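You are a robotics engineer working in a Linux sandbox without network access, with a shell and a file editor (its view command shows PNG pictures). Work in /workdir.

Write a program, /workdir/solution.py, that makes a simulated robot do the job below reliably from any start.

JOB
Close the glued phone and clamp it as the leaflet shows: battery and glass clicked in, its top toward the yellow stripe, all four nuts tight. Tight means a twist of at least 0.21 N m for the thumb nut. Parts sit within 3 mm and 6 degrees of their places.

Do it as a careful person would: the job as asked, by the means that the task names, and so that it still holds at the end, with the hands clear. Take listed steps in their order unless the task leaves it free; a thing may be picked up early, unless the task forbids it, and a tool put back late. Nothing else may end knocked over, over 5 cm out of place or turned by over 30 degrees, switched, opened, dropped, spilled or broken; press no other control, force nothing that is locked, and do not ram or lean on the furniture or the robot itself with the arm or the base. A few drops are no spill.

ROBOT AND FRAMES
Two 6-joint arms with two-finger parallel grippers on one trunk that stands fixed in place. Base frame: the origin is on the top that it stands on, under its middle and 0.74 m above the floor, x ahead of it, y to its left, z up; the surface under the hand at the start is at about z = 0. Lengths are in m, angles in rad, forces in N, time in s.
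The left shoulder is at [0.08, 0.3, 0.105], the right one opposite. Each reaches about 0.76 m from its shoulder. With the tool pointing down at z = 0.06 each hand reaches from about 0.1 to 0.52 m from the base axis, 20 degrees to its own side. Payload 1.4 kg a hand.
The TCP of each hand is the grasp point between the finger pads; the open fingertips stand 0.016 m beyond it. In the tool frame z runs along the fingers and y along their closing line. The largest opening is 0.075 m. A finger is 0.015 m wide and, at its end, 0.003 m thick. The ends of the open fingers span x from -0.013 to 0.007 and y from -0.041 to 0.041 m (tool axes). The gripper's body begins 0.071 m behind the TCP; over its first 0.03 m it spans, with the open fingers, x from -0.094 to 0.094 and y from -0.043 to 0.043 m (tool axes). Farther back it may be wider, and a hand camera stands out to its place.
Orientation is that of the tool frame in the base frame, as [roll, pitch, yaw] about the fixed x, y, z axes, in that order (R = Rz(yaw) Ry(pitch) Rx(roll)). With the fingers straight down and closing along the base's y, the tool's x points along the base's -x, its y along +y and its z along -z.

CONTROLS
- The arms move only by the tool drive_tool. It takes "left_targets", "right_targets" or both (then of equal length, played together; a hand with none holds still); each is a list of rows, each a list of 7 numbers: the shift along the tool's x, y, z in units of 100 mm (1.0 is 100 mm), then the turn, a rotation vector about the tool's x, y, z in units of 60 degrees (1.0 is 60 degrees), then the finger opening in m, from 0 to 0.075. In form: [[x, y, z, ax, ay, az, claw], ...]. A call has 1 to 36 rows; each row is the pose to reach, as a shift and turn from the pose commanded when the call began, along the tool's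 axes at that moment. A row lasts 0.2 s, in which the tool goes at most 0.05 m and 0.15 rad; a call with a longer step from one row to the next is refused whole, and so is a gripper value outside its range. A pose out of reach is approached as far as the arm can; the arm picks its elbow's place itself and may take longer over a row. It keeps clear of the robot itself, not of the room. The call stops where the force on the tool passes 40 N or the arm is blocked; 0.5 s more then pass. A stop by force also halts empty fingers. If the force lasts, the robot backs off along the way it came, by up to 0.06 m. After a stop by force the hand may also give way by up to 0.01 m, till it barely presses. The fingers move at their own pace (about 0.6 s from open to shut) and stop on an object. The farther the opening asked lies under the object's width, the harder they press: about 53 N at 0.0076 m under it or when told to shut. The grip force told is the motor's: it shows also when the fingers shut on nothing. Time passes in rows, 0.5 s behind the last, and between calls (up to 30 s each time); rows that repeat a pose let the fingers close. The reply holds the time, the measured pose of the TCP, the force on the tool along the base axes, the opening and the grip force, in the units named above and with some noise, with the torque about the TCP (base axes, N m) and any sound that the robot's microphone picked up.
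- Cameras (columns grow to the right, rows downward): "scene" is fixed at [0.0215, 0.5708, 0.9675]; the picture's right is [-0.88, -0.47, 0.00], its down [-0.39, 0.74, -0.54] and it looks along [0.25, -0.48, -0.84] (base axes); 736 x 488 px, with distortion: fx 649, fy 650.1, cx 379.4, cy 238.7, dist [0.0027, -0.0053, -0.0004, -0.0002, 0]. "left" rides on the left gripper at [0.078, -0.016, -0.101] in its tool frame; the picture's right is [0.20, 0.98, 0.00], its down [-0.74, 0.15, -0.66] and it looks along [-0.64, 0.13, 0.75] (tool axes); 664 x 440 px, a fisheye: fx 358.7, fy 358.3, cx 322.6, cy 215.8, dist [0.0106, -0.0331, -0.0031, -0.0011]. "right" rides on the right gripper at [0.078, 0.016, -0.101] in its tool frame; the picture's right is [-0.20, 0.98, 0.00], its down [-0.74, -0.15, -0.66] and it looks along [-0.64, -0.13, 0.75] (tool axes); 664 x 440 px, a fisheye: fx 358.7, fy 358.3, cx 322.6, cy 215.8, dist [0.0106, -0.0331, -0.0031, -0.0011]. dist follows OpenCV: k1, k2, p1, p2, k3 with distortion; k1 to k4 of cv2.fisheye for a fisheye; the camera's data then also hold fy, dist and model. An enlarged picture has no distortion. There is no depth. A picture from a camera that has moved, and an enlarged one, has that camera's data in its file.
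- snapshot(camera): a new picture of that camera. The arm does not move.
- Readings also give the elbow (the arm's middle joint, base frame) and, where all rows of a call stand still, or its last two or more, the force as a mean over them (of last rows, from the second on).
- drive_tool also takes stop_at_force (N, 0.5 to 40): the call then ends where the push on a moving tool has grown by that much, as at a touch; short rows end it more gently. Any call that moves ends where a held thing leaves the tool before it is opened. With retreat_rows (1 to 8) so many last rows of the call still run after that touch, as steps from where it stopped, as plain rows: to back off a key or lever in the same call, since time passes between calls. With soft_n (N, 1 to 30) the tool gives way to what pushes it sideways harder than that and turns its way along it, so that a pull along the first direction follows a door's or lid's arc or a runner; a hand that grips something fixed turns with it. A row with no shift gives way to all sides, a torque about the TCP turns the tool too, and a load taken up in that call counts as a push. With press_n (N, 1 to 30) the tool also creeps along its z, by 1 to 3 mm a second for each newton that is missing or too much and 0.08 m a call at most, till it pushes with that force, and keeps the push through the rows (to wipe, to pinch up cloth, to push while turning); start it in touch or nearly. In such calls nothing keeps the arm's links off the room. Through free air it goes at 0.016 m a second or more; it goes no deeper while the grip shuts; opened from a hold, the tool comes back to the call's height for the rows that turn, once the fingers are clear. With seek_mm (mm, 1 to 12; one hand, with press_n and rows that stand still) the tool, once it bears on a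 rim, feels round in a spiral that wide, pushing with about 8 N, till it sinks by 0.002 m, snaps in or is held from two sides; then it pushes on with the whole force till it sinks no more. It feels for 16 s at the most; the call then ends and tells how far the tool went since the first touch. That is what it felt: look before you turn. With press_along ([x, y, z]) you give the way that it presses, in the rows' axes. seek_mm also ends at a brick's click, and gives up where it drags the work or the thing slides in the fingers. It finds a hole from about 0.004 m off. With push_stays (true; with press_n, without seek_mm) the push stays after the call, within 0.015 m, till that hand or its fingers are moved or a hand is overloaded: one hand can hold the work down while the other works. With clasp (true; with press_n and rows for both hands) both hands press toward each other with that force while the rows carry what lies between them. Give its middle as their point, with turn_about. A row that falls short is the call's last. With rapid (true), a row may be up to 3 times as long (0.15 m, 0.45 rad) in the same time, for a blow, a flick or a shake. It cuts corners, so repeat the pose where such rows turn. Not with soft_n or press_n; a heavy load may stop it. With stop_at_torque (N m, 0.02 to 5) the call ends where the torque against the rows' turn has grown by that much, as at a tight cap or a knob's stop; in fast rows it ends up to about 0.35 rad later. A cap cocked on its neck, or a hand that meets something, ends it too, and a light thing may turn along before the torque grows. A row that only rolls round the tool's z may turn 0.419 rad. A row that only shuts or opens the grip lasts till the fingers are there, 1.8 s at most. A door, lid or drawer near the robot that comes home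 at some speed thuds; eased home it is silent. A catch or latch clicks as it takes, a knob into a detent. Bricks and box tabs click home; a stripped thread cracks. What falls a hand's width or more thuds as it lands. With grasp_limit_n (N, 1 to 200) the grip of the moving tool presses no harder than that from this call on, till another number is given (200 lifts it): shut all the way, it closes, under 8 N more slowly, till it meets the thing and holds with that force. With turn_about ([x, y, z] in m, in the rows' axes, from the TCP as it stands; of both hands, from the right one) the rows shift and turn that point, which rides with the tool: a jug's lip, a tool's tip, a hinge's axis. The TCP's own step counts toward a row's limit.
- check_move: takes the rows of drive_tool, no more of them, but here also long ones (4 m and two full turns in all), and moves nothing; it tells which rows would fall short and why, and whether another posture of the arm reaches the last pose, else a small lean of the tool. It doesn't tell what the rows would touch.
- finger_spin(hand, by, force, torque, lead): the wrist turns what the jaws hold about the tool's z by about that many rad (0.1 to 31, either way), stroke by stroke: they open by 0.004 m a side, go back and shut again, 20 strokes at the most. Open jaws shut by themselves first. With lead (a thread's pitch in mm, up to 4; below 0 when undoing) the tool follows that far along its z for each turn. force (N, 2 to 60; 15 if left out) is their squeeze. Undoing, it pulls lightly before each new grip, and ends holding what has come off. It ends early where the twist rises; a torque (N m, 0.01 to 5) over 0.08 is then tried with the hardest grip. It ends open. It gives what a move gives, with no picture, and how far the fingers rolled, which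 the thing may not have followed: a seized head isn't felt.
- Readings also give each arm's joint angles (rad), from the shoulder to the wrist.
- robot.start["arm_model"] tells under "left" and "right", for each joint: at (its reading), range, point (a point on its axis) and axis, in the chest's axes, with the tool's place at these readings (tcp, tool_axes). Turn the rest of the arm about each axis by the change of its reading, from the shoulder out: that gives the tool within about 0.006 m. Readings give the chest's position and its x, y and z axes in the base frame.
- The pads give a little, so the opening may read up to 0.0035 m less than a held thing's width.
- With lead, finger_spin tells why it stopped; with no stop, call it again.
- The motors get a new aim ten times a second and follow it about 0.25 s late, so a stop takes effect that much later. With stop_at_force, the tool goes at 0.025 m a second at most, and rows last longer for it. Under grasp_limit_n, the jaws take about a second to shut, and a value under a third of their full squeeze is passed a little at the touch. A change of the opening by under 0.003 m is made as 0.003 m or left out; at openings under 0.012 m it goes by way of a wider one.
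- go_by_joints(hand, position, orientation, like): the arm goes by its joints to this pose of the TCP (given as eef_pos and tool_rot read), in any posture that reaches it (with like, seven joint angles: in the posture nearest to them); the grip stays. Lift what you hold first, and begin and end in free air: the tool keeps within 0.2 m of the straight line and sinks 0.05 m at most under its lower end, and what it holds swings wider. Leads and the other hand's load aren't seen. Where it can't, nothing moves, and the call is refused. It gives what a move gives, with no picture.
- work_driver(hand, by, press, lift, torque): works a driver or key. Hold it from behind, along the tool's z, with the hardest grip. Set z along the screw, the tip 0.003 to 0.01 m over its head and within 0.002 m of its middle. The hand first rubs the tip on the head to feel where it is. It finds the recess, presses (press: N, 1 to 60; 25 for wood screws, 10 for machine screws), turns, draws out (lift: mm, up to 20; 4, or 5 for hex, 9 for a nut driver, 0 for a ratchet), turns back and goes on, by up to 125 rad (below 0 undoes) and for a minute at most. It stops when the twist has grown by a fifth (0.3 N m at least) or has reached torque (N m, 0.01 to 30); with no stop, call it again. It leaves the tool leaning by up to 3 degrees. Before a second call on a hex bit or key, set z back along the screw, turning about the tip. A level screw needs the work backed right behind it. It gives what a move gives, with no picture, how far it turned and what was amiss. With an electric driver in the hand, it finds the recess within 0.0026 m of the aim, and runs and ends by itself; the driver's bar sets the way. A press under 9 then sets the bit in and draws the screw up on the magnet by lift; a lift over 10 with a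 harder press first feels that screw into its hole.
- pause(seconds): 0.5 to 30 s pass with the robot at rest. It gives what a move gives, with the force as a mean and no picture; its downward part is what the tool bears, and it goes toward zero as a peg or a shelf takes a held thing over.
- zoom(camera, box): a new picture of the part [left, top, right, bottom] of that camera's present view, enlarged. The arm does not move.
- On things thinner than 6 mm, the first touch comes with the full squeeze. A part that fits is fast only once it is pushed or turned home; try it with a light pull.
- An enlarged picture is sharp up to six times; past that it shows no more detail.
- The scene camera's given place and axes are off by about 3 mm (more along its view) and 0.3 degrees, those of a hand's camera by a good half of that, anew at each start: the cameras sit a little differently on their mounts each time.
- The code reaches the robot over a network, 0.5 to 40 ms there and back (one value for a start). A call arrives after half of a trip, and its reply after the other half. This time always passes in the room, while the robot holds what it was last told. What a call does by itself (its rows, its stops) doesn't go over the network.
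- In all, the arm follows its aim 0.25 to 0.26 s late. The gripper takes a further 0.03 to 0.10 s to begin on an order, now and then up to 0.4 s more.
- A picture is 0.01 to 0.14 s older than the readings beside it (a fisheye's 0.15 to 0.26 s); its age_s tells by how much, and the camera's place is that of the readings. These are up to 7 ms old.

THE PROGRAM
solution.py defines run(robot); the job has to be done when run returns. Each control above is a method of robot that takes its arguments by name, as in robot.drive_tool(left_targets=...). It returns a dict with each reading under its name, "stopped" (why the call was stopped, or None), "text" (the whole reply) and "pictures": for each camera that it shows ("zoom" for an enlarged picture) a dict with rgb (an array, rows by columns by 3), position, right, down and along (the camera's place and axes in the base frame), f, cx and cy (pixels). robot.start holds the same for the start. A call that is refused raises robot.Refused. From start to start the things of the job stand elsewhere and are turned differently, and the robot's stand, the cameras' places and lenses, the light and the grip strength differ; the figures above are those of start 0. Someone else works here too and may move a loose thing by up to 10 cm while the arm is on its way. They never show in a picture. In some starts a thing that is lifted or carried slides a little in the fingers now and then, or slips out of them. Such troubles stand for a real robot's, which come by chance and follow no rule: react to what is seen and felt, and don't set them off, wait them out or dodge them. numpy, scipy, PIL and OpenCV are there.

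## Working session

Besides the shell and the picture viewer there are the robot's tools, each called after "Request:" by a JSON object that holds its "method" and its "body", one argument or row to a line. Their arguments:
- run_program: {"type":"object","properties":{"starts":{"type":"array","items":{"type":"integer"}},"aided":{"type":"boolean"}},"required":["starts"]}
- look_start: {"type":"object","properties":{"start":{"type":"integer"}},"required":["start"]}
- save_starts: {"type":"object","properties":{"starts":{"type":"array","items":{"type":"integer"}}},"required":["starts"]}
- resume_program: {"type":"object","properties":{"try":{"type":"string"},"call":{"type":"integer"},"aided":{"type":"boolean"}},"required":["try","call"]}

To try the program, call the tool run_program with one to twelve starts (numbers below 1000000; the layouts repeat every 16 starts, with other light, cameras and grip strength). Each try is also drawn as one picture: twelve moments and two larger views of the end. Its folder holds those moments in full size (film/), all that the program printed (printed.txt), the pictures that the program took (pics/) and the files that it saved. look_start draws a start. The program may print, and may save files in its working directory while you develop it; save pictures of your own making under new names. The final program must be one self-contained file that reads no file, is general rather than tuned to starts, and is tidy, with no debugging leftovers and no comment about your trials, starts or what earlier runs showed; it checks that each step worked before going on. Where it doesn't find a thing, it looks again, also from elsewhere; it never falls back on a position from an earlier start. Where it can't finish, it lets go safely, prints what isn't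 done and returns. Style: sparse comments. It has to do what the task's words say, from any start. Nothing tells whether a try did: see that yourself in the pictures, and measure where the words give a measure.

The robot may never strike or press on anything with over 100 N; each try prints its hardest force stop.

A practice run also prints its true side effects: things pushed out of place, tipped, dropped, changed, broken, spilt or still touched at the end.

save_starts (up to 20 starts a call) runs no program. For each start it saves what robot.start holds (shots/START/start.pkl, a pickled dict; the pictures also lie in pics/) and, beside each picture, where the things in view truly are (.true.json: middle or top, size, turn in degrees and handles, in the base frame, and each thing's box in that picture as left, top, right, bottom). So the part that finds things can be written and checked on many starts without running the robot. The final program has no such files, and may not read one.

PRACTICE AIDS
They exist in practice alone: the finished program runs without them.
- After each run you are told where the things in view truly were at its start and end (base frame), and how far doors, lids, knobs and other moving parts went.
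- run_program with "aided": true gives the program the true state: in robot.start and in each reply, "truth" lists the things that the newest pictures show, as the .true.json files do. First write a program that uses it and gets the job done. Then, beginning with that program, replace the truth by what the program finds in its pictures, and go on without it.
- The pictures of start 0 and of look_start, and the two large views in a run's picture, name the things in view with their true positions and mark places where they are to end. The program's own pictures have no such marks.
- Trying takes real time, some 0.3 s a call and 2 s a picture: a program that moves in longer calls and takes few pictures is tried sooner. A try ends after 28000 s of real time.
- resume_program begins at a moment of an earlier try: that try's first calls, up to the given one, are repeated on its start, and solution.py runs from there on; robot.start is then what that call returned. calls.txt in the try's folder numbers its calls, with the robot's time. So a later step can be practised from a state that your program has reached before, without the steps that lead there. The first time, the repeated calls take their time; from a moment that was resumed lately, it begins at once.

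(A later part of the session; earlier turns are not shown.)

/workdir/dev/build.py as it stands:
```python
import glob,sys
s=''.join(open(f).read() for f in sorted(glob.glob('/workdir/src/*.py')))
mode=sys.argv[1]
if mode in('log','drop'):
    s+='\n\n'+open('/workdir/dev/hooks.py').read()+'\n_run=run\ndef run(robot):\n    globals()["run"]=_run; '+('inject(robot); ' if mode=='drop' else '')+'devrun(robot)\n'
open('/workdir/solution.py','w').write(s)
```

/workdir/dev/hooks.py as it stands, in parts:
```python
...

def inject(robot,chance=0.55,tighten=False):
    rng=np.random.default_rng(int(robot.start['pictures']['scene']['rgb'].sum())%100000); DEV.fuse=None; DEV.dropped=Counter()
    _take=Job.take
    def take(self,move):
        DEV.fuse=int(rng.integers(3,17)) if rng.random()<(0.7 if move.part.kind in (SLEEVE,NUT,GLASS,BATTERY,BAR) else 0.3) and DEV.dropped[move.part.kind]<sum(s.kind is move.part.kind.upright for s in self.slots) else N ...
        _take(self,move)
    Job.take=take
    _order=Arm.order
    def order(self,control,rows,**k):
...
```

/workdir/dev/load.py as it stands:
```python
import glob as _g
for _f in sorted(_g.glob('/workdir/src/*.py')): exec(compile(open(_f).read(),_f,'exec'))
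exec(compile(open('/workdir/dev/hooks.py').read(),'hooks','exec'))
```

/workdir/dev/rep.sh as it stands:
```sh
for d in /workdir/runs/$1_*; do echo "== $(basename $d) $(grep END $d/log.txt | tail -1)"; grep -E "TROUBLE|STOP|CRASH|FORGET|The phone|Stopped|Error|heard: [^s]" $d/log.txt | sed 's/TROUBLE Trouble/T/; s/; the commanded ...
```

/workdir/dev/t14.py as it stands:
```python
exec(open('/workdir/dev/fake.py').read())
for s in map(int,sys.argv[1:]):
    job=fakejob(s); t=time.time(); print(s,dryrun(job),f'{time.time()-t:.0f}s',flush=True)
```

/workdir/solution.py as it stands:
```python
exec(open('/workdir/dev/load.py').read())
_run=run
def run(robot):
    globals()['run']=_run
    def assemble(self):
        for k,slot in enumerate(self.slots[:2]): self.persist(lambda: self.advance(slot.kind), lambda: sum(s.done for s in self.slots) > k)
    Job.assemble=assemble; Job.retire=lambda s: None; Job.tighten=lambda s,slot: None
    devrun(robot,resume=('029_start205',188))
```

```bash
cd /workdir; grep -E "DROP|RECOVER|TAKE|TROUBLE|confirm|FORGET|GIVEUP|SET_DOWN|INSERT|STOP|see_seat" runs/030_start205/log.txt | cut -c1-150; python3 dev/build.py final
```

```text
[193]  = confirm toppled cradle@[ 264. -295.    1.]/116/0 | right  toppled cradle
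[193] TAKE <toppled cradle right tilt 35 w 6 cost 6.9 at [ 264. -295.    1.] -> table [ 220. -340.]>
[205] SET_DOWN right [ 220. -340.   10.]
[219] FORGET toppled cradle@[ 220. -337.    0.]/59/0
[224]  = confirm cradle@[ 212. -355.    0.]/60/0 | right  cradle
[224] TAKE <cradle right tilt -5 w 8 cost 0.1 at [ 212. -355.    0.] -> slot 0>
[235] INSERT right slot0:cradle [0. 0. 0.]
[255]  = see_seat [ 0.43 -0.54  0.03 -0.13  0.05 -0.04] | right slot0:cradle [1.  1.  0.3 0.2 0.2 1. ]
```

```bash
cd /workdir; sed -i 's/def inject(robot,chance=0.55,tighten=False)/def inject(robot,chance=0.55,tighten=True)/' dev/hooks.py; python3 dev/t14.py 0 5 9 2>&1 | tail -8 | cut -c1-200; python3 dev/build.py drop; python3 -m py_compile solution.py
```

```text
0 barl25/2.9 nutl0/0.0[225@-5] nutr0/0.0[230@0] nutl10/0.3[205@-5] nutr15/0.8[144@-35] 4s
5 crar-5/4.1 ?sleeve barr5/1.7 barr25/2.9 nutr0/0.0[255@-14] nutr0/0.0[239@-10] nutr-10/1.0[249@-20] >nutl0/3.2 nutr0/0.0[220@0] 4s
9 >glar-20/4.9 sler30/2.9 >barl0/4.1 nutr0/0.0[234@0] nutr0/0.0[220@-5] nutr0/0.8[230@-5] nutr5/1.8[214@-5] 5s
```

Request:
{"method": "run_program", "body": {
  "starts": [212,213,214,215,216,217,218,219,220,221,222,223],
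  "aided": true
}}

```text
start 212: the program ran to its end; ended at 2017 s after 1736 calls; force stops 0; side effects: none; picture: runs/031_start212/film.png
truly, at the start (base frame, m): clamp base middle [0.406, -0.15, 0.03], turned -94.0 degrees; end cradle middle [0.203, -0.044, 0.011], turned 24.0 degrees; end cradle middle [0.232, -0.455, 0.011], turned 168.0 degrees; stop sleeve middle [0.219, -0.227, 0.014], turned 126.0 degrees; stop sleeve middle [0.24, 0.038, 0.014], turned -170.0 degrees; stop sleeve middle [0.227, -0.352, 0.014], turned -114.0 degrees; stop sleeve middle [0.551, -0.519, 0.014], turned 136.0 degrees; clamp bar middle [0.364, 0.292, 0.005], turned 54.0 degrees; clamp bar middle [0.094, -0.487, 0.005], turned -152.0 degrees; glued phone middle [0.412, 0.065, 0.016], turned -92.0 degrees; pressure pad middle [0.345, -0.495, 0.016], turned -69.0 degrees; thumb nut middle [0.264, -0.174, 0.008], turned 160.0 degrees; thumb nut middle [0.316, 0.008, 0.008], turned 1.0 degrees; thumb nut middle [0.429, -0.632, 0.008], turned -148.0 degrees; thumb nut middle [0.292, -0.252, 0.008], turned -99.0 degrees; slim battery pack middle [0.368, -0.373, 0.014], turned -88.0 degrees
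truly, at the end (base frame, m): clamp base middle [0.406, -0.15, 0.03], turned -95.0 degrees; end cradle middle [0.41, -0.099, 0.027], turned 85.0 degrees; end cradle middle [0.401, -0.2, 0.027], turned -95.0 degrees; stop sleeve middle [0.355, -0.104, 0.03], turned 60.0 degrees; stop sleeve middle [0.348, -0.187, 0.03], turned -174.0 degrees; stop sleeve middle [0.457, -0.196, 0.03], turned 138.0 degrees; stop sleeve middle [0.465, -0.112, 0.03], turned 176.0 degrees; clamp bar middle [0.41, -0.108, 0.049], turned 85.0 degrees; clamp bar middle [0.403, -0.191, 0.049], turned -95.0 degrees; glued phone middle [0.405, -0.149, 0.028], turned -95.0 degrees; pressure pad middle [0.405, -0.148, 0.047], turned 86.0 degrees; thumb nut middle [0.464, -0.112, 0.061], turned -125.0 degrees; thumb nut middle [0.348, -0.187, 0.061], turned -92.0 degrees; thumb nut middle [0.458, -0.196, 0.061], turned -129.0 degrees; thumb nut middle [0.355, -0.104, 0.061], turned -119.0 degrees; front glass middle [0.405, -0.149, 0.032], turned -95.0 degrees

start 213: the program ran to its end; ended at 1818 s after 1497 calls; force stops 0; side effects: none; picture: runs/031_start213/film.png
truly, at the start (base frame, m): clamp base middle [0.326, -0.245, 0.03], turned -94.0 degrees; end cradle middle [0.123, 0.056, 0.011], turned -177.0 degrees; end cradle middle [0.165, -0.532, 0.011], turned 106.0 degrees; stop sleeve middle [0.301, 0.152, 0.014], turned -137.0 degrees; stop sleeve middle [0.223, 0.103, 0.014], turned -65.0 degrees; stop sleeve middle [0.261, -0.641, 0.014], turned -180.0 degrees; clamp bar middle [0.104, -0.128, 0.005], turned -141.0 degrees; clamp bar middle [0.513, -0.624, 0.005], turned 73.0 degrees; glued phone middle [0.302, 0.0, 0.016], turned -92.0 degrees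; pressure pad middle [0.423, -0.546, 0.023], turned -76.0 degrees; thumb nut middle [0.454, -0.217, 0.008], turned -175.0 degrees; thumb nut middle [0.311, 0.229, 0.008], turned 79.0 degrees; thumb nut middle [0.2, -0.324, 0.008], turned 42.0 degrees; thumb nut middle [0.35, -0.717, 0.008], turned -9.0 degrees; slim battery pack middle [0.342, -0.481, 0.014], turned -82.0 degrees; front glass middle [0.398, -0.003, 0.014], turned -92.0 degrees
truly, at the end (base frame, m): clamp base middle [0.326, -0.245, 0.03], turned -94.0 degrees; end cradle middle [0.331, -0.194, 0.027], turned 86.0 degrees; end cradle middle [0.323, -0.296, 0.027], turned -94.0 degrees; stop sleeve middle [0.385, -0.207, 0.03], turned -51.0 degrees; stop sleeve middle [0.275, -0.199, 0.03], turned -116.0 degrees; stop sleeve middle [0.378, -0.292, 0.03], turned 58.0 degrees; stop sleeve middle [0.268, -0.282, 0.03], turned 96.0 degrees; clamp bar middle [0.324, -0.286, 0.049], turned 85.0 degrees; clamp bar middle [0.329, -0.203, 0.049], turned 85.0 degrees; glued phone middle [0.328, -0.244, 0.028], turned -94.0 degrees; pressure pad middle [0.326, -0.244, 0.047], turned -94.0 degrees; thumb nut middle [0.268, -0.283, 0.061], turned 32.0 degrees; thumb nut middle [0.384, -0.207, 0.061], turned -69.0 degrees; thumb nut middle [0.275, -0.199, 0.061], turned 116.0 degrees; thumb nut middle [0.378, -0.291, 0.061], turned -5.0 degrees; front glass middle [0.328, -0.244, 0.032], turned -94.0 degrees

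start 214: the program ran to its end; ended at 2494 s after 2100 calls; force stops 0; side effects: none; picture: runs/031_start214/film.png
truly, at the start (base frame, m): clamp base middle [0.376, 0.052, 0.03], turned -166.0 degrees; end cradle middle [0.14, -0.018, 0.011], turned -85.0 degrees; end cradle middle [0.26, -0.117, 0.011], turned -11.0 degrees; stop sleeve middle [0.159, 0.056, 0.014], turned -67.0 degrees; stop sleeve middle [0.295, 0.217, 0.014], turned 81.0 degrees; stop sleeve middle [0.181, -0.192, 0.014], turned 25.0 degrees; stop sleeve middle [0.487, -0.363, 0.014], turned 108.0 degrees; clamp bar middle [0.288, 0.458, 0.005], turned -131.0 degrees; clamp bar middle [0.356, -0.318, 0.005], turned -93.0 degrees; glued phone middle [0.413, 0.265, 0.016], turned -90.0 degrees; pressure pad middle [0.339, -0.319, 0.023], turned -135.0 degrees; thumb nut middle [0.439, 0.447, 0.008], turned 47.0 degrees; thumb nut middle [0.196, 0.226, 0.008], turned -89.0 degrees; thumb nut middle [0.532, -0.018, 0.008], turned -86.0 degrees; thumb nut middle [0.256, -0.246, 0.008], turned -135.0 degrees; slim battery pack middle [0.403, -0.17, 0.014], turned -93.0 degrees
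truly, at the end (base frame, m): clamp base middle [0.376, 0.051, 0.03], turned -167.0 degrees; end cradle middle [0.327, 0.039, 0.027], turned -166.0 degrees; end cradle middle [0.426, 0.063, 0.027], turned 13.0 degrees; stop sleeve middle [0.404, 0.115, 0.03], turned 13.0 degrees; stop sleeve middle [0.322, 0.095, 0.03], turned -147.0 degrees; stop sleeve middle [0.43, 0.008, 0.03], turned 36.0 degrees; stop sleeve middle [0.348, -0.012, 0.03], turned -30.0 degrees; clamp bar middle [0.417, 0.06, 0.049], turned 14.0 degrees; clamp bar middle [0.335, 0.041, 0.049], turned 13.0 degrees; glued phone middle [0.376, 0.051, 0.028], turned -167.0 degrees; pressure pad middle [0.375, 0.05, 0.047], turned -167.0 degrees; thumb nut middle [0.404, 0.115, 0.061], turned -99.0 degrees; thumb nut middle [0.323, 0.095, 0.061], turned 136.0 degrees; thumb nut middle [0.43, 0.008, 0.061], turned -89.0 degrees; thumb nut middle [0.348, -0.012, 0.061], turned -110.0 degrees; front glass middle [0.376, 0.051, 0.032], turned -167.0 degrees

start 215: the program ran to its end; ended at 2130 s after 1762 calls; force stops 0; side effects: none; picture: runs/031_start215/film.png
truly, at the start (base frame, m): clamp base middle [0.429, -0.043, 0.03], turned 19.0 degrees; end cradle middle [0.194, -0.111, 0.011], turned 108.0 degrees; end cradle middle [0.25, -0.269, 0.011], turned -14.0 degrees; stop sleeve middle [0.258, -0.006, 0.014], turned -180.0 degrees; stop sleeve middle [0.149, 0.233, 0.014], turned 139.0 degrees; stop sleeve middle [0.178, -0.426, 0.014], turned 50.0 degrees; stop sleeve middle [0.182, -0.198, 0.014], turned 171.0 degrees; clamp bar middle [0.385, 0.402, 0.005], turned -168.0 degrees; clamp bar middle [0.432, -0.55, 0.005], turned -119.0 degrees; glued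 phone middle [0.413, 0.165, 0.016], turned -90.0 degrees; pressure pad middle [0.46, -0.241, 0.023], turned -75.0 degrees; thumb nut middle [0.559, 0.319, 0.008], turned -142.0 degrees; thumb nut middle [0.274, 0.234, 0.008], turned -67.0 degrees; thumb nut middle [0.162, -0.289, 0.008], turned 127.0 degrees; thumb nut middle [0.28, -0.387, 0.008], turned -97.0 degrees; slim battery pack middle [0.38, -0.305, 0.014], turned -91.0 degrees
truly, at the end (base frame, m): clamp base middle [0.429, -0.043, 0.03], turned 19.0 degrees; end cradle middle [0.381, -0.06, 0.027], turned -161.0 degrees; end cradle middle [0.478, -0.027, 0.027], turned 19.0 degrees; stop sleeve middle [0.371, -0.004, 0.03], turned -26.0 degrees; stop sleeve middle [0.451, 0.022, 0.03], turned -158.0 degrees; stop sleeve middle [0.486, -0.081, 0.03], turned -34.0 degrees; stop sleeve middle [0.407, -0.108, 0.03], turned 100.0 degrees; clamp bar middle [0.468, -0.029, 0.049], turned 19.0 degrees; clamp bar middle [0.39, -0.057, 0.049], turned 19.0 degrees; glued phone middle [0.429, -0.043, 0.028], turned 19.0 degrees; pressure pad middle [0.43, -0.044, 0.047], turned -161.0 degrees; thumb nut middle [0.451, 0.023, 0.061], turned 158.0 degrees; thumb nut middle [0.372, -0.005, 0.061], turned -155.0 degrees; thumb nut middle [0.487, -0.081, 0.061], turned 132.0 degrees; thumb nut middle [0.408, -0.109, 0.061], turned -88.0 degrees; front glass middle [0.429, -0.043, 0.032], turned 19.0 degrees

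start 216: the program ran to its end; ended at 1534 s after 1336 calls; force stops 0; side effects: none; picture: runs/031_start216/film.png
truly, at the start (base frame, m): clamp base middle [0.205, -0.069, 0.03], turned -159.0 degrees; end cradle middle [0.231, 0.159, 0.011], turned 90.0 degrees; end cradle middle [0.198, -0.332, 0.011], turned -123.0 degrees; stop sleeve middle [0.275, 0.347, 0.014], turned 179.0 degrees; stop sleeve middle [0.231, 0.091, 0.014], turned -67.0 degrees; stop sleeve middle [0.323, -0.476, 0.014], turned -124.0 degrees; stop sleeve middle [0.205, -0.202, 0.014], turned -96.0 degrees; clamp bar middle [0.411, 0.372, 0.005], turned 28.0 degrees; clamp bar middle [0.213, -0.454, 0.005], turned 56.0 degrees; glued phone middle [0.415, 0.172, 0.016], turned -90.0 degrees; pressure pad middle [0.501, -0.02, 0.013], turned -90.0 degrees; thumb nut middle [0.354, 0.024, 0.008], turned 29.0 degrees; thumb nut middle [0.368, -0.094, 0.008], turned -24.0 degrees; thumb nut middle [0.428, -0.045, 0.008], turned 172.0 degrees; thumb nut middle [0.473, -0.502, 0.008], turned 125.0 degrees; slim battery pack middle [0.379, -0.307, 0.014], turned -93.0 degrees
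truly, at the end (base frame, m): clamp base middle [0.205, -0.069, 0.03], turned -159.0 degrees; end cradle middle [0.253, -0.051, 0.027], turned 20.0 degrees; end cradle middle [0.158, -0.087, 0.027], turned -160.0 degrees; stop sleeve middle [0.146, -0.032, 0.03], turned 110.0 degrees; stop sleeve middle [0.225, -0.003, 0.03], turned 41.0 degrees; stop sleeve middle [0.265, -0.106, 0.03], turned 169.0 degrees; clamp bar middle [0.167, -0.084, 0.049], turned -160.0 degrees; clamp bar middle [0.245, -0.053, 0.049], turned -160.0 degrees; pressure pad middle [0.206, -0.068, 0.047], turned -160.0 degrees; thumb nut middle [0.226, -0.002, 0.061], turned 80.0 degrees; thumb nut middle [0.324, -0.065, 0.008], turned -6.0 degrees; thumb nut middle [0.428, -0.045, 0.008], turned 172.0 degrees; thumb nut middle [0.473, -0.502, 0.008], turned 125.0 degrees; front glass middle [0.205, -0.069, 0.032], turned -159.0 degrees; glass board middle [0.463, 0.172, 0.006], turned -90.0 degrees; pad board middle [0.434, -0.31, 0.006], turned -93.0 degrees

start 217: the program ran to its end; ended at 1958 s after 1677 calls; force stops 0; side effects: none; picture: runs/031_start217/film.png
truly, at the start (base frame, m): clamp base middle [0.418, -0.183, 0.03], turned 5.0 degrees; end cradle middle [0.151, 0.064, 0.011], turned -72.0 degrees; end cradle middle [0.228, -0.306, 0.011], turned -72.0 degrees; stop sleeve middle [0.281, 0.096, 0.014], turned 56.0 degrees; stop sleeve middle [0.224, 0.241, 0.014], turned -157.0 degrees; stop sleeve middle [0.172, -0.056, 0.014], turned 25.0 degrees; stop sleeve middle [0.25, -0.229, 0.014], turned -143.0 degrees; clamp bar middle [0.443, 0.239, 0.005], turned -130.0 degrees; clamp bar middle [0.379, -0.634, 0.005], turned -91.0 degrees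; glued phone middle [0.379, 0.003, 0.016], turned -76.0 degrees; pressure pad middle [0.251, -0.431, 0.013], turned -34.0 degrees; thumb nut middle [0.242, -0.133, 0.008], turned 94.0 degrees; thumb nut middle [0.1, 0.13, 0.008], turned -18.0 degrees; thumb nut middle [0.096, -0.453, 0.008], turned 165.0 degrees; thumb nut middle [0.167, -0.529, 0.008], turned 105.0 degrees; slim battery pack middle [0.385, -0.43, 0.014], turned -98.0 degrees
truly, at the end (base frame, m): clamp base middle [0.418, -0.183, 0.03], turned 5.0 degrees; end cradle middle [0.367, -0.188, 0.027], turned -175.0 degrees; end cradle middle [0.469, -0.18, 0.027], turned 5.0 degrees; stop sleeve middle [0.381, -0.241, 0.03], turned -2.0 degrees; stop sleeve middle [0.456, -0.124, 0.03], turned -18.0 degrees; stop sleeve middle [0.372, -0.133, 0.03], turned 29.0 degrees; stop sleeve middle [0.465, -0.234, 0.03], turned 114.0 degrees; clamp bar middle [0.459, -0.18, 0.049], turned -175.0 degrees; clamp bar middle [0.377, -0.188, 0.049], turned 5.0 degrees; glued phone middle [0.419, -0.184, 0.028], turned 5.0 degrees; pressure pad middle [0.418, -0.184, 0.047], turned 5.0 degrees; thumb nut middle [0.381, -0.242, 0.061], turned 101.0 degrees; thumb nut middle [0.455, -0.125, 0.061], turned 87.0 degrees; thumb nut middle [0.372, -0.132, 0.061], turned 151.0 degrees; thumb nut middle [0.465, -0.235, 0.061], turned 78.0 degrees; front glass middle [0.419, -0.184, 0.032], turned 5.0 degrees

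start 218: the program ran to its end; ended at 1903 s after 1610 calls; force stops 0; side effects: none; picture: runs/031_start218/film.png
truly, at the start (base frame, m): clamp base middle [0.358, 0.023, 0.03], turned -86.0 degrees; end cradle middle [0.25, 0.166, 0.011], turned 98.0 degrees; end cradle middle [0.515, 0.003, 0.011], turned 117.0 degrees; stop sleeve middle [0.13, 0.24, 0.014], turned 1.0 degrees; stop sleeve middle [0.464, 0.098, 0.014], turned 176.0 degrees; stop sleeve middle [0.242, 0.081, 0.014], turned -3.0 degrees; stop sleeve middle [0.221, -0.236, 0.014], turned -89.0 degrees; clamp bar middle [0.427, 0.502, 0.005], turned 80.0 degrees; clamp bar middle [0.354, -0.447, 0.005], turned 39.0 degrees; glued phone middle [0.392, 0.267, 0.016], turned -87.0 degrees; pressure pad middle [0.291, -0.395, 0.02], turned -91.0 degrees; thumb nut middle [0.196, 0.317, 0.008], turned -133.0 degrees; thumb nut middle [0.262, 0.29, 0.008], turned -102.0 degrees; thumb nut middle [0.233, 0.023, 0.008], turned -12.0 degrees; thumb nut middle [0.167, -0.03, 0.008], turned -160.0 degrees; slim battery pack middle [0.393, -0.191, 0.014], turned -98.0 degrees
truly, at the end (base frame, m): clamp base middle [0.357, 0.023, 0.03], turned -86.0 degrees; end cradle middle [0.354, 0.074, 0.027], turned 94.0 degrees; end cradle middle [0.361, -0.027, 0.027], turned -86.0 degrees; stop sleeve middle [0.415, -0.014, 0.03], turned 79.0 degrees; stop sleeve middle [0.305, -0.022, 0.03], turned -51.0 degrees; stop sleeve middle [0.3, 0.062, 0.03], turned -89.0 degrees; stop sleeve middle [0.409, 0.069, 0.03], turned -79.0 degrees; clamp bar middle [0.355, 0.066, 0.049], turned 94.0 degrees; clamp bar middle [0.361, -0.019, 0.049], turned 94.0 degrees; pressure pad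 middle [0.357, 0.024, 0.047], turned 94.0 degrees; thumb nut middle [0.415, -0.015, 0.061], turned -170.0 degrees; thumb nut middle [0.3, 0.062, 0.061], turned 127.0 degrees; thumb nut middle [0.305, -0.022, 0.061], turned -18.0 degrees; thumb nut middle [0.409, 0.069, 0.061], turned 99.0 degrees; glass board middle [0.44, 0.27, 0.006], turned -87.0 degrees; pad board middle [0.447, -0.198, 0.006], turned -98.0 degrees

start 219: the program ran to its end; ended at 3842 s after 2705 calls; force stops 2, the hardest at 40 N; side effects: none; picture: runs/031_start219/film.png
truly, at the start (base frame, m): clamp base middle [0.388, -0.176, 0.03], turned -56.0 degrees; end cradle middle [0.171, -0.098, 0.011], turned 112.0 degrees; end cradle middle [0.185, -0.541, 0.011], turned -90.0 degrees; stop sleeve middle [0.237, -0.034, 0.014], turned 164.0 degrees; stop sleeve middle [0.383, 0.262, 0.014], turned -64.0 degrees; stop sleeve middle [0.284, -0.498, 0.014], turned -101.0 degrees; stop sleeve middle [0.268, -0.343, 0.014], turned -89.0 degrees; clamp bar middle [0.281, 0.246, 0.005], turned 180.0 degrees; clamp bar middle [0.132, -0.413, 0.005], turned 167.0 degrees; glued phone middle [0.398, 0.043, 0.016], turned -88.0 degrees; pressure pad middle [0.49, -0.519, 0.02], turned -90.0 degrees; thumb nut middle [0.543, 0.192, 0.008], turned -56.0 degrees; thumb nut middle [0.211, 0.118, 0.008], turned -85.0 degrees; thumb nut middle [0.188, -0.19, 0.008], turned -63.0 degrees; thumb nut middle [0.203, -0.36, 0.008], turned 136.0 degrees; slim battery pack middle [0.377, -0.432, 0.014], turned -84.0 degrees
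truly, at the end (base frame, m): clamp base middle [0.388, -0.177, 0.03], turned -55.0 degrees; end cradle middle [0.36, -0.134, 0.027], turned 124.0 degrees; end cradle middle [0.417, -0.218, 0.027], turned -56.0 degrees; stop sleeve middle [0.366, -0.242, 0.03], turned -178.0 degrees; stop sleeve middle [0.457, -0.181, 0.03], turned -49.0 degrees; stop sleeve middle [0.41, -0.112, 0.03], turned 73.0 degrees; stop sleeve middle [0.318, -0.173, 0.03], turned -77.0 degrees; clamp bar middle [0.365, -0.142, 0.049], turned -55.0 degrees; clamp bar middle [0.412, -0.211, 0.049], turned -56.0 degrees; glued phone middle [0.388, -0.176, 0.028], turned -56.0 degrees; pressure pad middle [0.389, -0.177, 0.047], turned 124.0 degrees; thumb nut middle [0.457, -0.18, 0.061], turned -52.0 degrees; thumb nut middle [0.319, -0.173, 0.061], turned 79.0 degrees; thumb nut middle [0.276, -0.163, 0.014], turned -64.0 degrees; thumb nut middle [0.366, -0.242, 0.061], turned 87.0 degrees; front glass middle [0.388, -0.176, 0.032], turned -55.0 degrees

start 220: the program ran to its end; ended at 1764 s after 1466 calls; force stops 0; side effects: none; picture: runs/031_start220/film.png
truly, at the start (base frame, m): clamp base middle [0.317, -0.124, 0.03], turned 0.0 degrees; end cradle middle [0.47, -0.097, 0.011], turned -34.0 degrees; end cradle middle [0.477, -0.212, 0.011], turned -9.0 degrees; stop sleeve middle [0.263, -0.008, 0.014], turned -9.0 degrees; stop sleeve middle [0.182, 0.067, 0.014], turned -131.0 degrees; stop sleeve middle [0.226, -0.584, 0.014], turned 100.0 degrees; clamp bar middle [0.252, 0.115, 0.005], turned 174.0 degrees; clamp bar middle [0.341, -0.584, 0.005], turned 96.0 degrees; glued phone middle [0.363, 0.091, 0.016], turned -89.0 degrees;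 pressure pad middle [0.376, -0.484, 0.019], turned -82.0 degrees; thumb nut middle [0.081, -0.137, 0.008], turned 121.0 degrees; thumb nut middle [0.179, 0.218, 0.008], turned -131.0 degrees; thumb nut middle [0.319, -0.685, 0.008], turned 83.0 degrees; thumb nut middle [0.092, -0.513, 0.008], turned 44.0 degrees; slim battery pack middle [0.263, -0.354, 0.014], turned -102.0 degrees; front glass middle [0.459, 0.093, 0.014], turned -89.0 degrees
truly, at the end (base frame, m): clamp base middle [0.317, -0.124, 0.03], turned 0.0 degrees; end cradle middle [0.369, -0.124, 0.027], turned 0.0 degrees; end cradle middle [0.266, -0.124, 0.027], turned 180.0 degrees; stop sleeve middle [0.275, -0.18, 0.03], turned -5.0 degrees; stop sleeve middle [0.359, -0.069, 0.03], turned -137.0 degrees; stop sleeve middle [0.359, -0.179, 0.03], turned -10.0 degrees; stop sleeve middle [0.275, -0.069, 0.03], turned 101.0 degrees; clamp bar middle [0.36, -0.125, 0.049], turned 179.0 degrees; clamp bar middle [0.275, -0.124, 0.049], turned 180.0 degrees; glued phone middle [0.317, -0.124, 0.028], turned -1.0 degrees; pressure pad middle [0.318, -0.124, 0.047], turned 0.0 degrees; thumb nut middle [0.275, -0.179, 0.061], turned 26.0 degrees; thumb nut middle [0.36, -0.069, 0.061], turned 105.0 degrees; thumb nut middle [0.359, -0.179, 0.061], turned -145.0 degrees; thumb nut middle [0.276, -0.069, 0.061], turned 34.0 degrees; slim battery pack middle [0.319, -0.124, 0.028], turned 179.0 degrees

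start 221: the program ran to its end; ended at 1997 s after 1697 calls; force stops 0; side effects: none; picture: runs/031_start221/film.png
truly, at the start (base frame, m): clamp base middle [0.328, 0.017, 0.03], turned 19.0 degrees; end cradle middle [0.165, 0.409, 0.011], turned 81.0 degrees; end cradle middle [0.149, -0.315, 0.011], turned 170.0 degrees; stop sleeve middle [0.168, -0.086, 0.014], turned -51.0 degrees; stop sleeve middle [0.491, 0.015, 0.014], turned -7.0 degrees; stop sleeve middle [0.474, -0.043, 0.014], turned 40.0 degrees; stop sleeve middle [0.116, -0.113, 0.014], turned 161.0 degrees; clamp bar middle [0.434, 0.376, 0.005], turned -97.0 degrees; clamp bar middle [0.371, -0.441, 0.005], turned 85.0 degrees; glued phone middle [0.388, 0.25, 0.016], turned -99.0 degrees; pressure pad middle [0.474, -0.405, 0.013], turned -20.0 degrees; thumb nut middle [0.223, 0.276, 0.008], turned 0.0 degrees; thumb nut middle [0.312, 0.471, 0.008], turned 54.0 degrees; thumb nut middle [0.31, -0.341, 0.008], turned -149.0 degrees; thumb nut middle [0.233, -0.163, 0.008], turned -155.0 degrees; slim battery pack middle [0.377, -0.197, 0.014], turned -87.0 degrees
truly, at the end (base frame, m): clamp base middle [0.328, 0.017, 0.03], turned 19.0 degrees; end cradle middle [0.377, 0.033, 0.027], turned 19.0 degrees; end cradle middle [0.28, 0.0, 0.027], turned -161.0 degrees; stop sleeve middle [0.35, 0.083, 0.03], turned -138.0 degrees; stop sleeve middle [0.386, -0.021, 0.03], turned -63.0 degrees; stop sleeve middle [0.306, -0.049, 0.03], turned 86.0 degrees; stop sleeve middle [0.271, 0.056, 0.03], turned -4.0 degrees; clamp bar middle [0.289, 0.004, 0.049], turned -161.0 degrees; clamp bar middle [0.368, 0.031, 0.049], turned -161.0 degrees; pressure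 pad middle [0.329, 0.017, 0.047], turned 19.0 degrees; thumb nut middle [0.386, -0.021, 0.061], turned -84.0 degrees; thumb nut middle [0.271, 0.056, 0.061], turned 21.0 degrees; thumb nut middle [0.307, -0.048, 0.061], turned -165.0 degrees; thumb nut middle [0.35, 0.083, 0.061], turned -105.0 degrees; front glass middle [0.327, 0.017, 0.032], turned 19.0 degrees; glass board middle [0.435, 0.243, 0.006], turned -99.0 degrees

start 222: the program ran to its end; ended at 1910 s after 1610 calls; force stops 0; side effects: none; picture: runs/031_start222/film.png
truly, at the start (base frame, m): clamp base middle [0.372, 0.115, 0.03], turned 85.0 degrees; end cradle middle [0.236, 0.134, 0.011], turned -64.0 degrees; end cradle middle [0.3, -0.052, 0.011], turned -94.0 degrees; stop sleeve middle [0.479, 0.569, 0.014], turned -5.0 degrees; stop sleeve middle [0.398, 0.535, 0.014], turned 109.0 degrees; stop sleeve middle [0.191, -0.116, 0.014], turned -32.0 degrees; stop sleeve middle [0.245, 0.059, 0.014], turned 156.0 degrees; clamp bar middle [0.239, 0.299, 0.005], turned 0.0 degrees; clamp bar middle [0.485, -0.276, 0.005], turned -116.0 degrees; glued phone middle [0.37, 0.366, 0.016], turned -77.0 degrees; pressure pad middle [0.32, -0.196, 0.016], turned 162.0 degrees; thumb nut middle [0.497, 0.089, 0.008], turned -94.0 degrees; thumb nut middle [0.185, 0.451, 0.008], turned -62.0 degrees; thumb nut middle [0.122, -0.026, 0.008], turned -52.0 degrees; thumb nut middle [0.22, -0.318, 0.008], turned -36.0 degrees; slim battery pack middle [0.406, -0.105, 0.014], turned -90.0 degrees
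truly, at the end (base frame, m): clamp base middle [0.371, 0.115, 0.03], turned 85.0 degrees; end cradle middle [0.376, 0.166, 0.027], turned 85.0 degrees; end cradle middle [0.368, 0.064, 0.027], turned -95.0 degrees; stop sleeve middle [0.423, 0.068, 0.03], turned -71.0 degrees; stop sleeve middle [0.32, 0.161, 0.03], turned 78.0 degrees; stop sleeve middle [0.313, 0.077, 0.03], turned -123.0 degrees; stop sleeve middle [0.429, 0.152, 0.03], turned -117.0 degrees; clamp bar middle [0.368, 0.073, 0.049], turned -95.0 degrees; clamp bar middle [0.375, 0.156, 0.049], turned -95.0 degrees; glued phone middle [0.372, 0.115, 0.028], turned 85.0 degrees; pressure pad middle [0.371, 0.116, 0.047], turned -95.0 degrees; thumb nut middle [0.313, 0.077, 0.061], turned 98.0 degrees; thumb nut middle [0.32, 0.161, 0.061], turned -142.0 degrees; thumb nut middle [0.43, 0.152, 0.061], turned 65.0 degrees; thumb nut middle [0.423, 0.068, 0.061], turned 49.0 degrees; front glass middle [0.372, 0.115, 0.032], turned 85.0 degrees

start 223: the program ran to its end; ended at 2447 s after 2038 calls; force stops 0; side effects: none; picture: runs/031_start223/film.png
truly, at the start (base frame, m): clamp base middle [0.403, -0.057, 0.03], turned 126.0 degrees; end cradle middle [0.157, -0.073, 0.011], turned 156.0 degrees; end cradle middle [0.236, -0.338, 0.011], turned 110.0 degrees; stop sleeve middle [0.232, 0.143, 0.014], turned 34.0 degrees; stop sleeve middle [0.271, 0.275, 0.014], turned 48.0 degrees; stop sleeve middle [0.244, -0.021, 0.014], turned -174.0 degrees; stop sleeve middle [0.221, -0.155, 0.014], turned -110.0 degrees; clamp bar middle [0.487, 0.33, 0.005], turned 104.0 degrees; clamp bar middle [0.258, -0.52, 0.005], turned 55.0 degrees; glued phone middle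 [0.413, 0.165, 0.016], turned -90.0 degrees; pressure pad middle [0.438, -0.458, 0.013], turned -20.0 degrees; thumb nut middle [0.151, 0.272, 0.008], turned -46.0 degrees; thumb nut middle [0.22, 0.305, 0.008], turned -147.0 degrees; thumb nut middle [0.323, -0.403, 0.008], turned 144.0 degrees; thumb nut middle [0.265, -0.223, 0.008], turned 104.0 degrees; slim battery pack middle [0.359, -0.276, 0.014], turned -90.0 degrees
truly, at the end (base frame, m): clamp base middle [0.403, -0.057, 0.03], turned 126.0 degrees; end cradle middle [0.373, -0.016, 0.027], turned 126.0 degrees; end cradle middle [0.432, -0.098, 0.027], turned -54.0 degrees; stop sleeve middle [0.423, 0.01, 0.03], turned 10.0 degrees; stop sleeve middle [0.473, -0.059, 0.03], turned -49.0 degrees; stop sleeve middle [0.333, -0.055, 0.03], turned 120.0 degrees; stop sleeve middle [0.383, -0.123, 0.03], turned 116.0 degrees; clamp bar middle [0.379, -0.022, 0.049], turned 126.0 degrees; clamp bar middle [0.427, -0.091, 0.049], turned 126.0 degrees; glued phone middle [0.402, -0.057, 0.028], turned 126.0 degrees; pressure pad middle [0.403, -0.059, 0.044], turned -55.0 degrees; thumb nut middle [0.472, -0.059, 0.061], turned -44.0 degrees; thumb nut middle [0.423, 0.009, 0.061], turned 117.0 degrees; thumb nut middle [0.334, -0.056, 0.061], turned -140.0 degrees; thumb nut middle [0.383, -0.124, 0.061], turned 105.0 degrees; front glass middle [0.466, 0.12, 0.011], turned -104.0 degrees
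```

```bash
cd /workdir; python3 dev/build.py final; for s in $(seq 212 223); do echo "== $s drops $(grep -c DROP runs/031_start$s/log.txt): $(grep -E 'TROUBLE|GIVEUP|Stopped|closed and' runs/031_start$s/log.txt | grep -v injected | sed -E 's/^\[[0-9]+\] //; s/TROUBLE Trouble //' | cut -c1-70 | sort | uniq -c | sed 's/^ *//' | tr '\n' ';')"; done
```

```text
== 212 drops 13: 1 The phone is closed and clamped.;1 stopped in row 6 (right hand): the held thing left the tool; the comma;
== 213 drops 13: 1 The phone is closed and clamped.;1 the cradle isn't where it was in sight take;1 the sleeve doesn't sit right in inspect advance;
== 214 drops 16: 1 The phone is closed and clamped.;3 the toppled nut isn't where it was in sight take;1 there is a new part nearby in take take;
== 215 drops 10: 1 The phone is closed and clamped.;1 there is a new part nearby in take take;
== 216 drops 10: 1 GIVEUP nut;1 Stopped: missed the grip. Not done: nut, nut, nut, nut;1 TROUBLE Stuck missed the grip in persist complete;7 missed the grip in tighten g;1 the nut doesn't go down in tighten g;1 the nut doesn't sit right in inspect tighten;1 the toppled nut isn't where it was in sight take;
== 217 drops 12: 1 The phone is closed and clamped.;1 the toppled sleeve isn't where it was in sight take;1 there is a new part nearby in take take;
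== 218 drops 11: 1 The phone is closed and clamped.;
== 219 drops 15: 1 GIVEUP nut;1 Stopped: the nut isn't where it was. Not done: nut;1 TROUBLE Stuck the nut isn't where it was in persist complete;1 stopped in row 18 (right hand): the force on the tool passed its limit;1 stopped in row 5 (right hand): the force on the tool passed its limit ;1 the cradle doesn't sit right in inspect advance;12 the nut isn't where it was in sight take;1 the sleeve doesn't sit right in inspect advance;
== 220 drops 12: 1 The phone is closed and clamped.;1 the sleeve doesn't sit right in inspect advance;
== 221 drops 14: 1 The phone is closed and clamped.;2 the nut doesn't sit right in inspect tighten;
== 222 drops 12: 1 The phone is closed and clamped.;1 no clear way in carry travel;
== 223 drops 15: 1 GIVEUP glass;1 TROUBLE Stuck missed the grip in persist complete;1 The phone is closed and clamped.;13 missed the grip in take take;1 the sleeve doesn't sit right in inspect advance;
```

```bash
cd /workdir; grep -nE "DROP|RECOVER|TAKE|TROUBLE|confirm|FORGET|GIVEUP|SET_DOWN|ENGAGE|TIGHTEN|see_seat|stroke|VACATE" runs/031_start216/log.txt | awk '/TAKE <nut/{p=1} p' | cut -c1-170 | head -100
```

```text
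1184:[731] TAKE <nut left tilt 0 w 27 cost 0.0 at [359.  33.  -0.] -> slot 12>
1196:[748] DROP nut [271.  10.  75.]
1197:[748] TROUBLE Trouble injected drop in follow carry
1198:[748] RECOVER
1199:[749] FORGET nut@[261.   9.  71.]/-45/0
1468:[759]  = confirm toppled nut@[323.   5.   3.]/20/2 | left  toppled nut
1469:[759] TAKE <toppled nut left tilt 35 w 27 cost 7.0 at [323.   5.   3.] -> table [300. 100.]>
1482:[767] FORGET toppled nut@[325.   4.   1.]/21/2
1483:[767] TROUBLE Trouble the toppled nut isn't where it was in sight take
1484:[767] RECOVER
1495:[776]  = confirm nut@[325.   3.  -4.]/25/0 | left  nut
1528:[776] TAKE <nut right tilt 0 w 27 cost 0.0 at [377. -84.  -0.] -> slot 13>
1540:[796] DROP nut [338. -83.  66.]
1541:[796] TROUBLE Trouble injected drop in follow carry
1542:[796] RECOVER
1543:[797] FORGET nut@[316. -88.  69.]/21/0
1553:[805]  = confirm nut@[377. -82.  -0.]/17/0 | right  nut
1570:[805] TAKE <nut right tilt 0 w 27 cost 0.0 at [325.   3.  -5.] -> slot 14>
1595:[822] DROP nut [327.   5.  19.]
1596:[822] TROUBLE Trouble injected drop in follow glide
1597:[822] RECOVER
1598:[823] FORGET nut@[325.   3.  11.]/26/1
1607:[831]  = confirm nut@[323.   3.  -4.]/25/0 | right  nut
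1624:[831] TAKE <nut right tilt 0 w 27 cost 0.0 at [375. -83.   1.] -> slot 14>
1636:[847] DROP nut [300. -43.  79.]
1637:[847] TROUBLE Trouble injected drop in follow carry
1638:[847] RECOVER
1639:[848] FORGET nut@[281. -36.  75.]/60/1
1735:[860]  = confirm nut@[332. -54.  -0.]/8/0 | right  nut
1752:[860] TAKE <nut right tilt 0 w 27 cost 0.0 at [323.   3.  -5.] -> slot 15>
1776:[904] ENGAGE <nut right tilt 0 w 27 cost 0.0 at [323.   4.  -5.] -> slot 15>
1779:[908] TIGHTEN slot15:nut
1781:[910]  = see_seat None | right slot15:nut [1.  1.  0.3 0.2 0.2 8. ]
1783:[912]  = see_seat [ -0.28   1.6   -1.07  -7.59 -16.23  -7.94] | right slot15:nut [3 3 3 4 4 8]
1786:[917]  = see_seat None | right slot15:nut [1.  1.  0.3 0.2 0.2 8. ]
1788:[919]  = see_seat [ -0.01   0.38   0.39 -13.16 -20.97  -9.01] | right slot15:nut [3 3 3 4 4 8]
1789:[919] VACATE slot15:nut
1790:[919] TROUBLE Trouble the nut doesn't sit right in inspect tighten
1791:[919] RECOVER
1793:[923] TAKE <nut left tilt 5 w 27 cost 0.1 at [273. -97.  55.] -> slot 12>
1823:[955] ENGAGE <nut left tilt 5 w 27 cost 0.1 at [273. -98.  55.] -> slot 12>
1826:[959] TIGHTEN slot12:nut
1828:[961]  = see_seat None | left slot12:nut [1.  1.  0.3 0.2 0.2 8. ]
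1830:[963]  = see_seat [ 0.15  0.39 -4.92 -0.32  0.24  8.53] | left slot12:nut [3 3 3 4 4 8]
1835:[970]  = see_seat [-0.03  0.28 -5.04 -0.19  0.16  8.57] | left slot12:nut [0.4 0.4 0.7 0.3 0.3 8. ]
1853:[988]  = stroke -0.3747,-0.02 | left tilt-5 slot12:nut
1856:[992]  = see_seat [ 0.3  -0.86 -5.12  0.25 -0.2  11.03] | left slot12:nut [0.4 0.4 0.7 0.3 0.3 8. ]
1874:[1013]  = stroke -0.3747,0 | left tilt-5 slot12:nut
1877:[1017]  = see_seat [ 0.43 -0.44 -5.1   0.1  -0.03 14.93] | left slot12:nut [0.4 0.4 0.7 0.3 0.3 8. ]
1895:[1037]  = stroke -0.3747,0.02 | left tilt-5 slot12:nut
1898:[1041]  = see_seat [ 0.21 -0.4  -5.09  0.05  0.01 -0.84] | left slot12:nut [0.4 0.4 0.7 0.3 0.3 8. ]
1916:[1059]  = stroke -0.3747,0 | left tilt-5 slot12:nut
1918:[1061] TROUBLE Trouble the nut doesn't go down in tighten g
1919:[1061] RECOVER
1921:[1065] TIGHTEN slot12:nut
1923:[1067]  = see_seat [ 0.04 -0.85 -5.58 -0.02  0.    4.86] | left slot12:nut [1.  1.  0.3 0.2 0.2 8. ]
1928:[1074]  = see_seat [ 0.15 -0.77 -5.38 -0.02 -0.03  4.98] | left slot12:nut [0.4 0.4 0.7 0.3 0.3 8. ]
1946:[1091]  = stroke -0.4388,0 | left tilt0 slot12:nut
1949:[1095]  = see_seat [ 0.63 -0.28 -5.38  0.06 -0.05  5.42] | left slot12:nut [0.4 0.4 0.7 0.3 0.3 8. ]
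1951:[1100] TROUBLE Trouble missed the grip in tighten g
1952:[1100] RECOVER
1954:[1104] TIGHTEN slot12:nut
1956:[1106]  = see_seat [-0.1  -0.63 -5.26  0.05 -0.05 -2.27] | left slot12:nut [1.  1.  0.3 0.2 0.2 8. ]
1961:[1113]  = see_seat [-0.14 -0.56 -5.15  0.1  -0.09 -3.67] | left slot12:nut [0.4 0.4 0.7 0.3 0.3 8. ]
1977:[1128]  = stroke -0.03962,-0.02 | left tilt0 slot12:nut
1980:[1132]  = see_seat [ 0.56 -0.39 -5.35 -0.02  0.06 -4.45] | left slot12:nut [0.4 0.4 0.7 0.3 0.3 8. ]
1982:[1137] TROUBLE Trouble missed the grip in tighten g
1983:[1137] RECOVER
1985:[1141] TIGHTEN slot12:nut
1987:[1143]  = see_seat [ -0.43  -0.53  -5.23  -0.04   0.03 -13.23] | left slot12:nut [1.  1.  0.3 0.2 0.2 8. ]
1992:[1151]  = see_seat [ -0.36  -0.55  -5.25  -0.03   0.03 -14.08] | left slot12:nut [0.4 0.4 0.7 0.3 0.3 8. ]
2009:[1167]  = stroke -0.2309,-0.01 | left tilt0 slot12:nut
2012:[1171]  = see_seat [  0.39  -0.46  -5.5    0.02   0.03 -10.71] | left slot12:nut [0.4 0.4 0.7 0.3 0.3 8. ]
2014:[1176] TROUBLE Trouble missed the grip in tighten g
2015:[1176] RECOVER
2017:[1180] TIGHTEN slot12:nut
2019:[1182]  = see_seat [-0.56 -0.44 -5.32  0.02  0.01 -8.26] | left slot12:nut [1.  1.  0.3 0.2 0.2 8. ]
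2024:[1189]  = see_seat [-0.45 -0.34 -5.24  0.    0.   -8.49] | left slot12:nut [0.4 0.4 0.7 0.3 0.3 8. ]
2041:[1205]  = stroke -0.1442,-0.07 | left tilt0 slot12:nut
2044:[1209]  = see_seat [ 0.19 -0.03 -5.47 -0.02 -0.01 -8.64] | left slot12:nut [0.4 0.4 0.7 0.3 0.3 8. ]
2046:[1214] TROUBLE Trouble missed the grip in tighten g
2047:[1214] RECOVER
2049:[1218] TIGHTEN slot12:nut
2051:[1220]  = see_seat [-0.6  -0.44 -5.33 -0.02 -0.01 -7.09] | left slot12:nut [1.  1.  0.3 0.2 0.2 8. ]
2056:[1227]  = see_seat [-0.51 -0.36 -5.22 -0.03 -0.01 -6.96] | left slot12:nut [0.4 0.4 0.7 0.3 0.3 8. ]
2073:[1243]  = stroke -0.1238,-0.03 | left tilt0 slot12:nut
2076:[1247]  = see_seat [ 0.16 -0.29 -5.36  0.02 -0.04 -5.55] | left slot12:nut [0.4 0.4 0.7 0.3 0.3 8. ]
2078:[1252] TROUBLE Trouble missed the grip in tighten g
2079:[1252] RECOVER
2081:[1256] TIGHTEN slot12:nut
2083:[1258]  = see_seat [ -0.21  -0.65  -5.26   0.02  -0.03 -14.64] | left slot12:nut [1.  1.  0.3 0.2 0.2 8. ]
2088:[1265]  = see_seat [ 0.12 -0.57 -5.18  0.01 -0.02 13.77] | left slot12:nut [0.4 0.4 0.7 0.3 0.3 8. ]
2105:[1281]  = stroke -0.2555,-0.05 | left tilt0 slot12:nut
2108:[1285]  = see_seat [ 0.02  0.29 -5.5  -0.04 -0.01 13.56] | left slot12:nut [0.4 0.4 0.7 0.3 0.3 8. ]
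2110:[1290] TROUBLE Trouble missed the grip in tighten g
2111:[1290] RECOVER
2113:[1294] TIGHTEN slot12:nut
2115:[1296]  = see_seat [-0.64 -0.29 -5.35 -0.03 -0.01 -2.28] | left slot12:nut [1.  1.  0.3 0.2 0.2 8. ]
2120:[1304]  = see_seat [-0.71 -0.26 -5.34  0.05 -0.08 -1.82] | left slot12:nut [0.4 0.4 0.7 0.3 0.3 8. ]
2136:[1319]  = stroke -0.03976,-0.03 | left tilt0 slot12:nut
```

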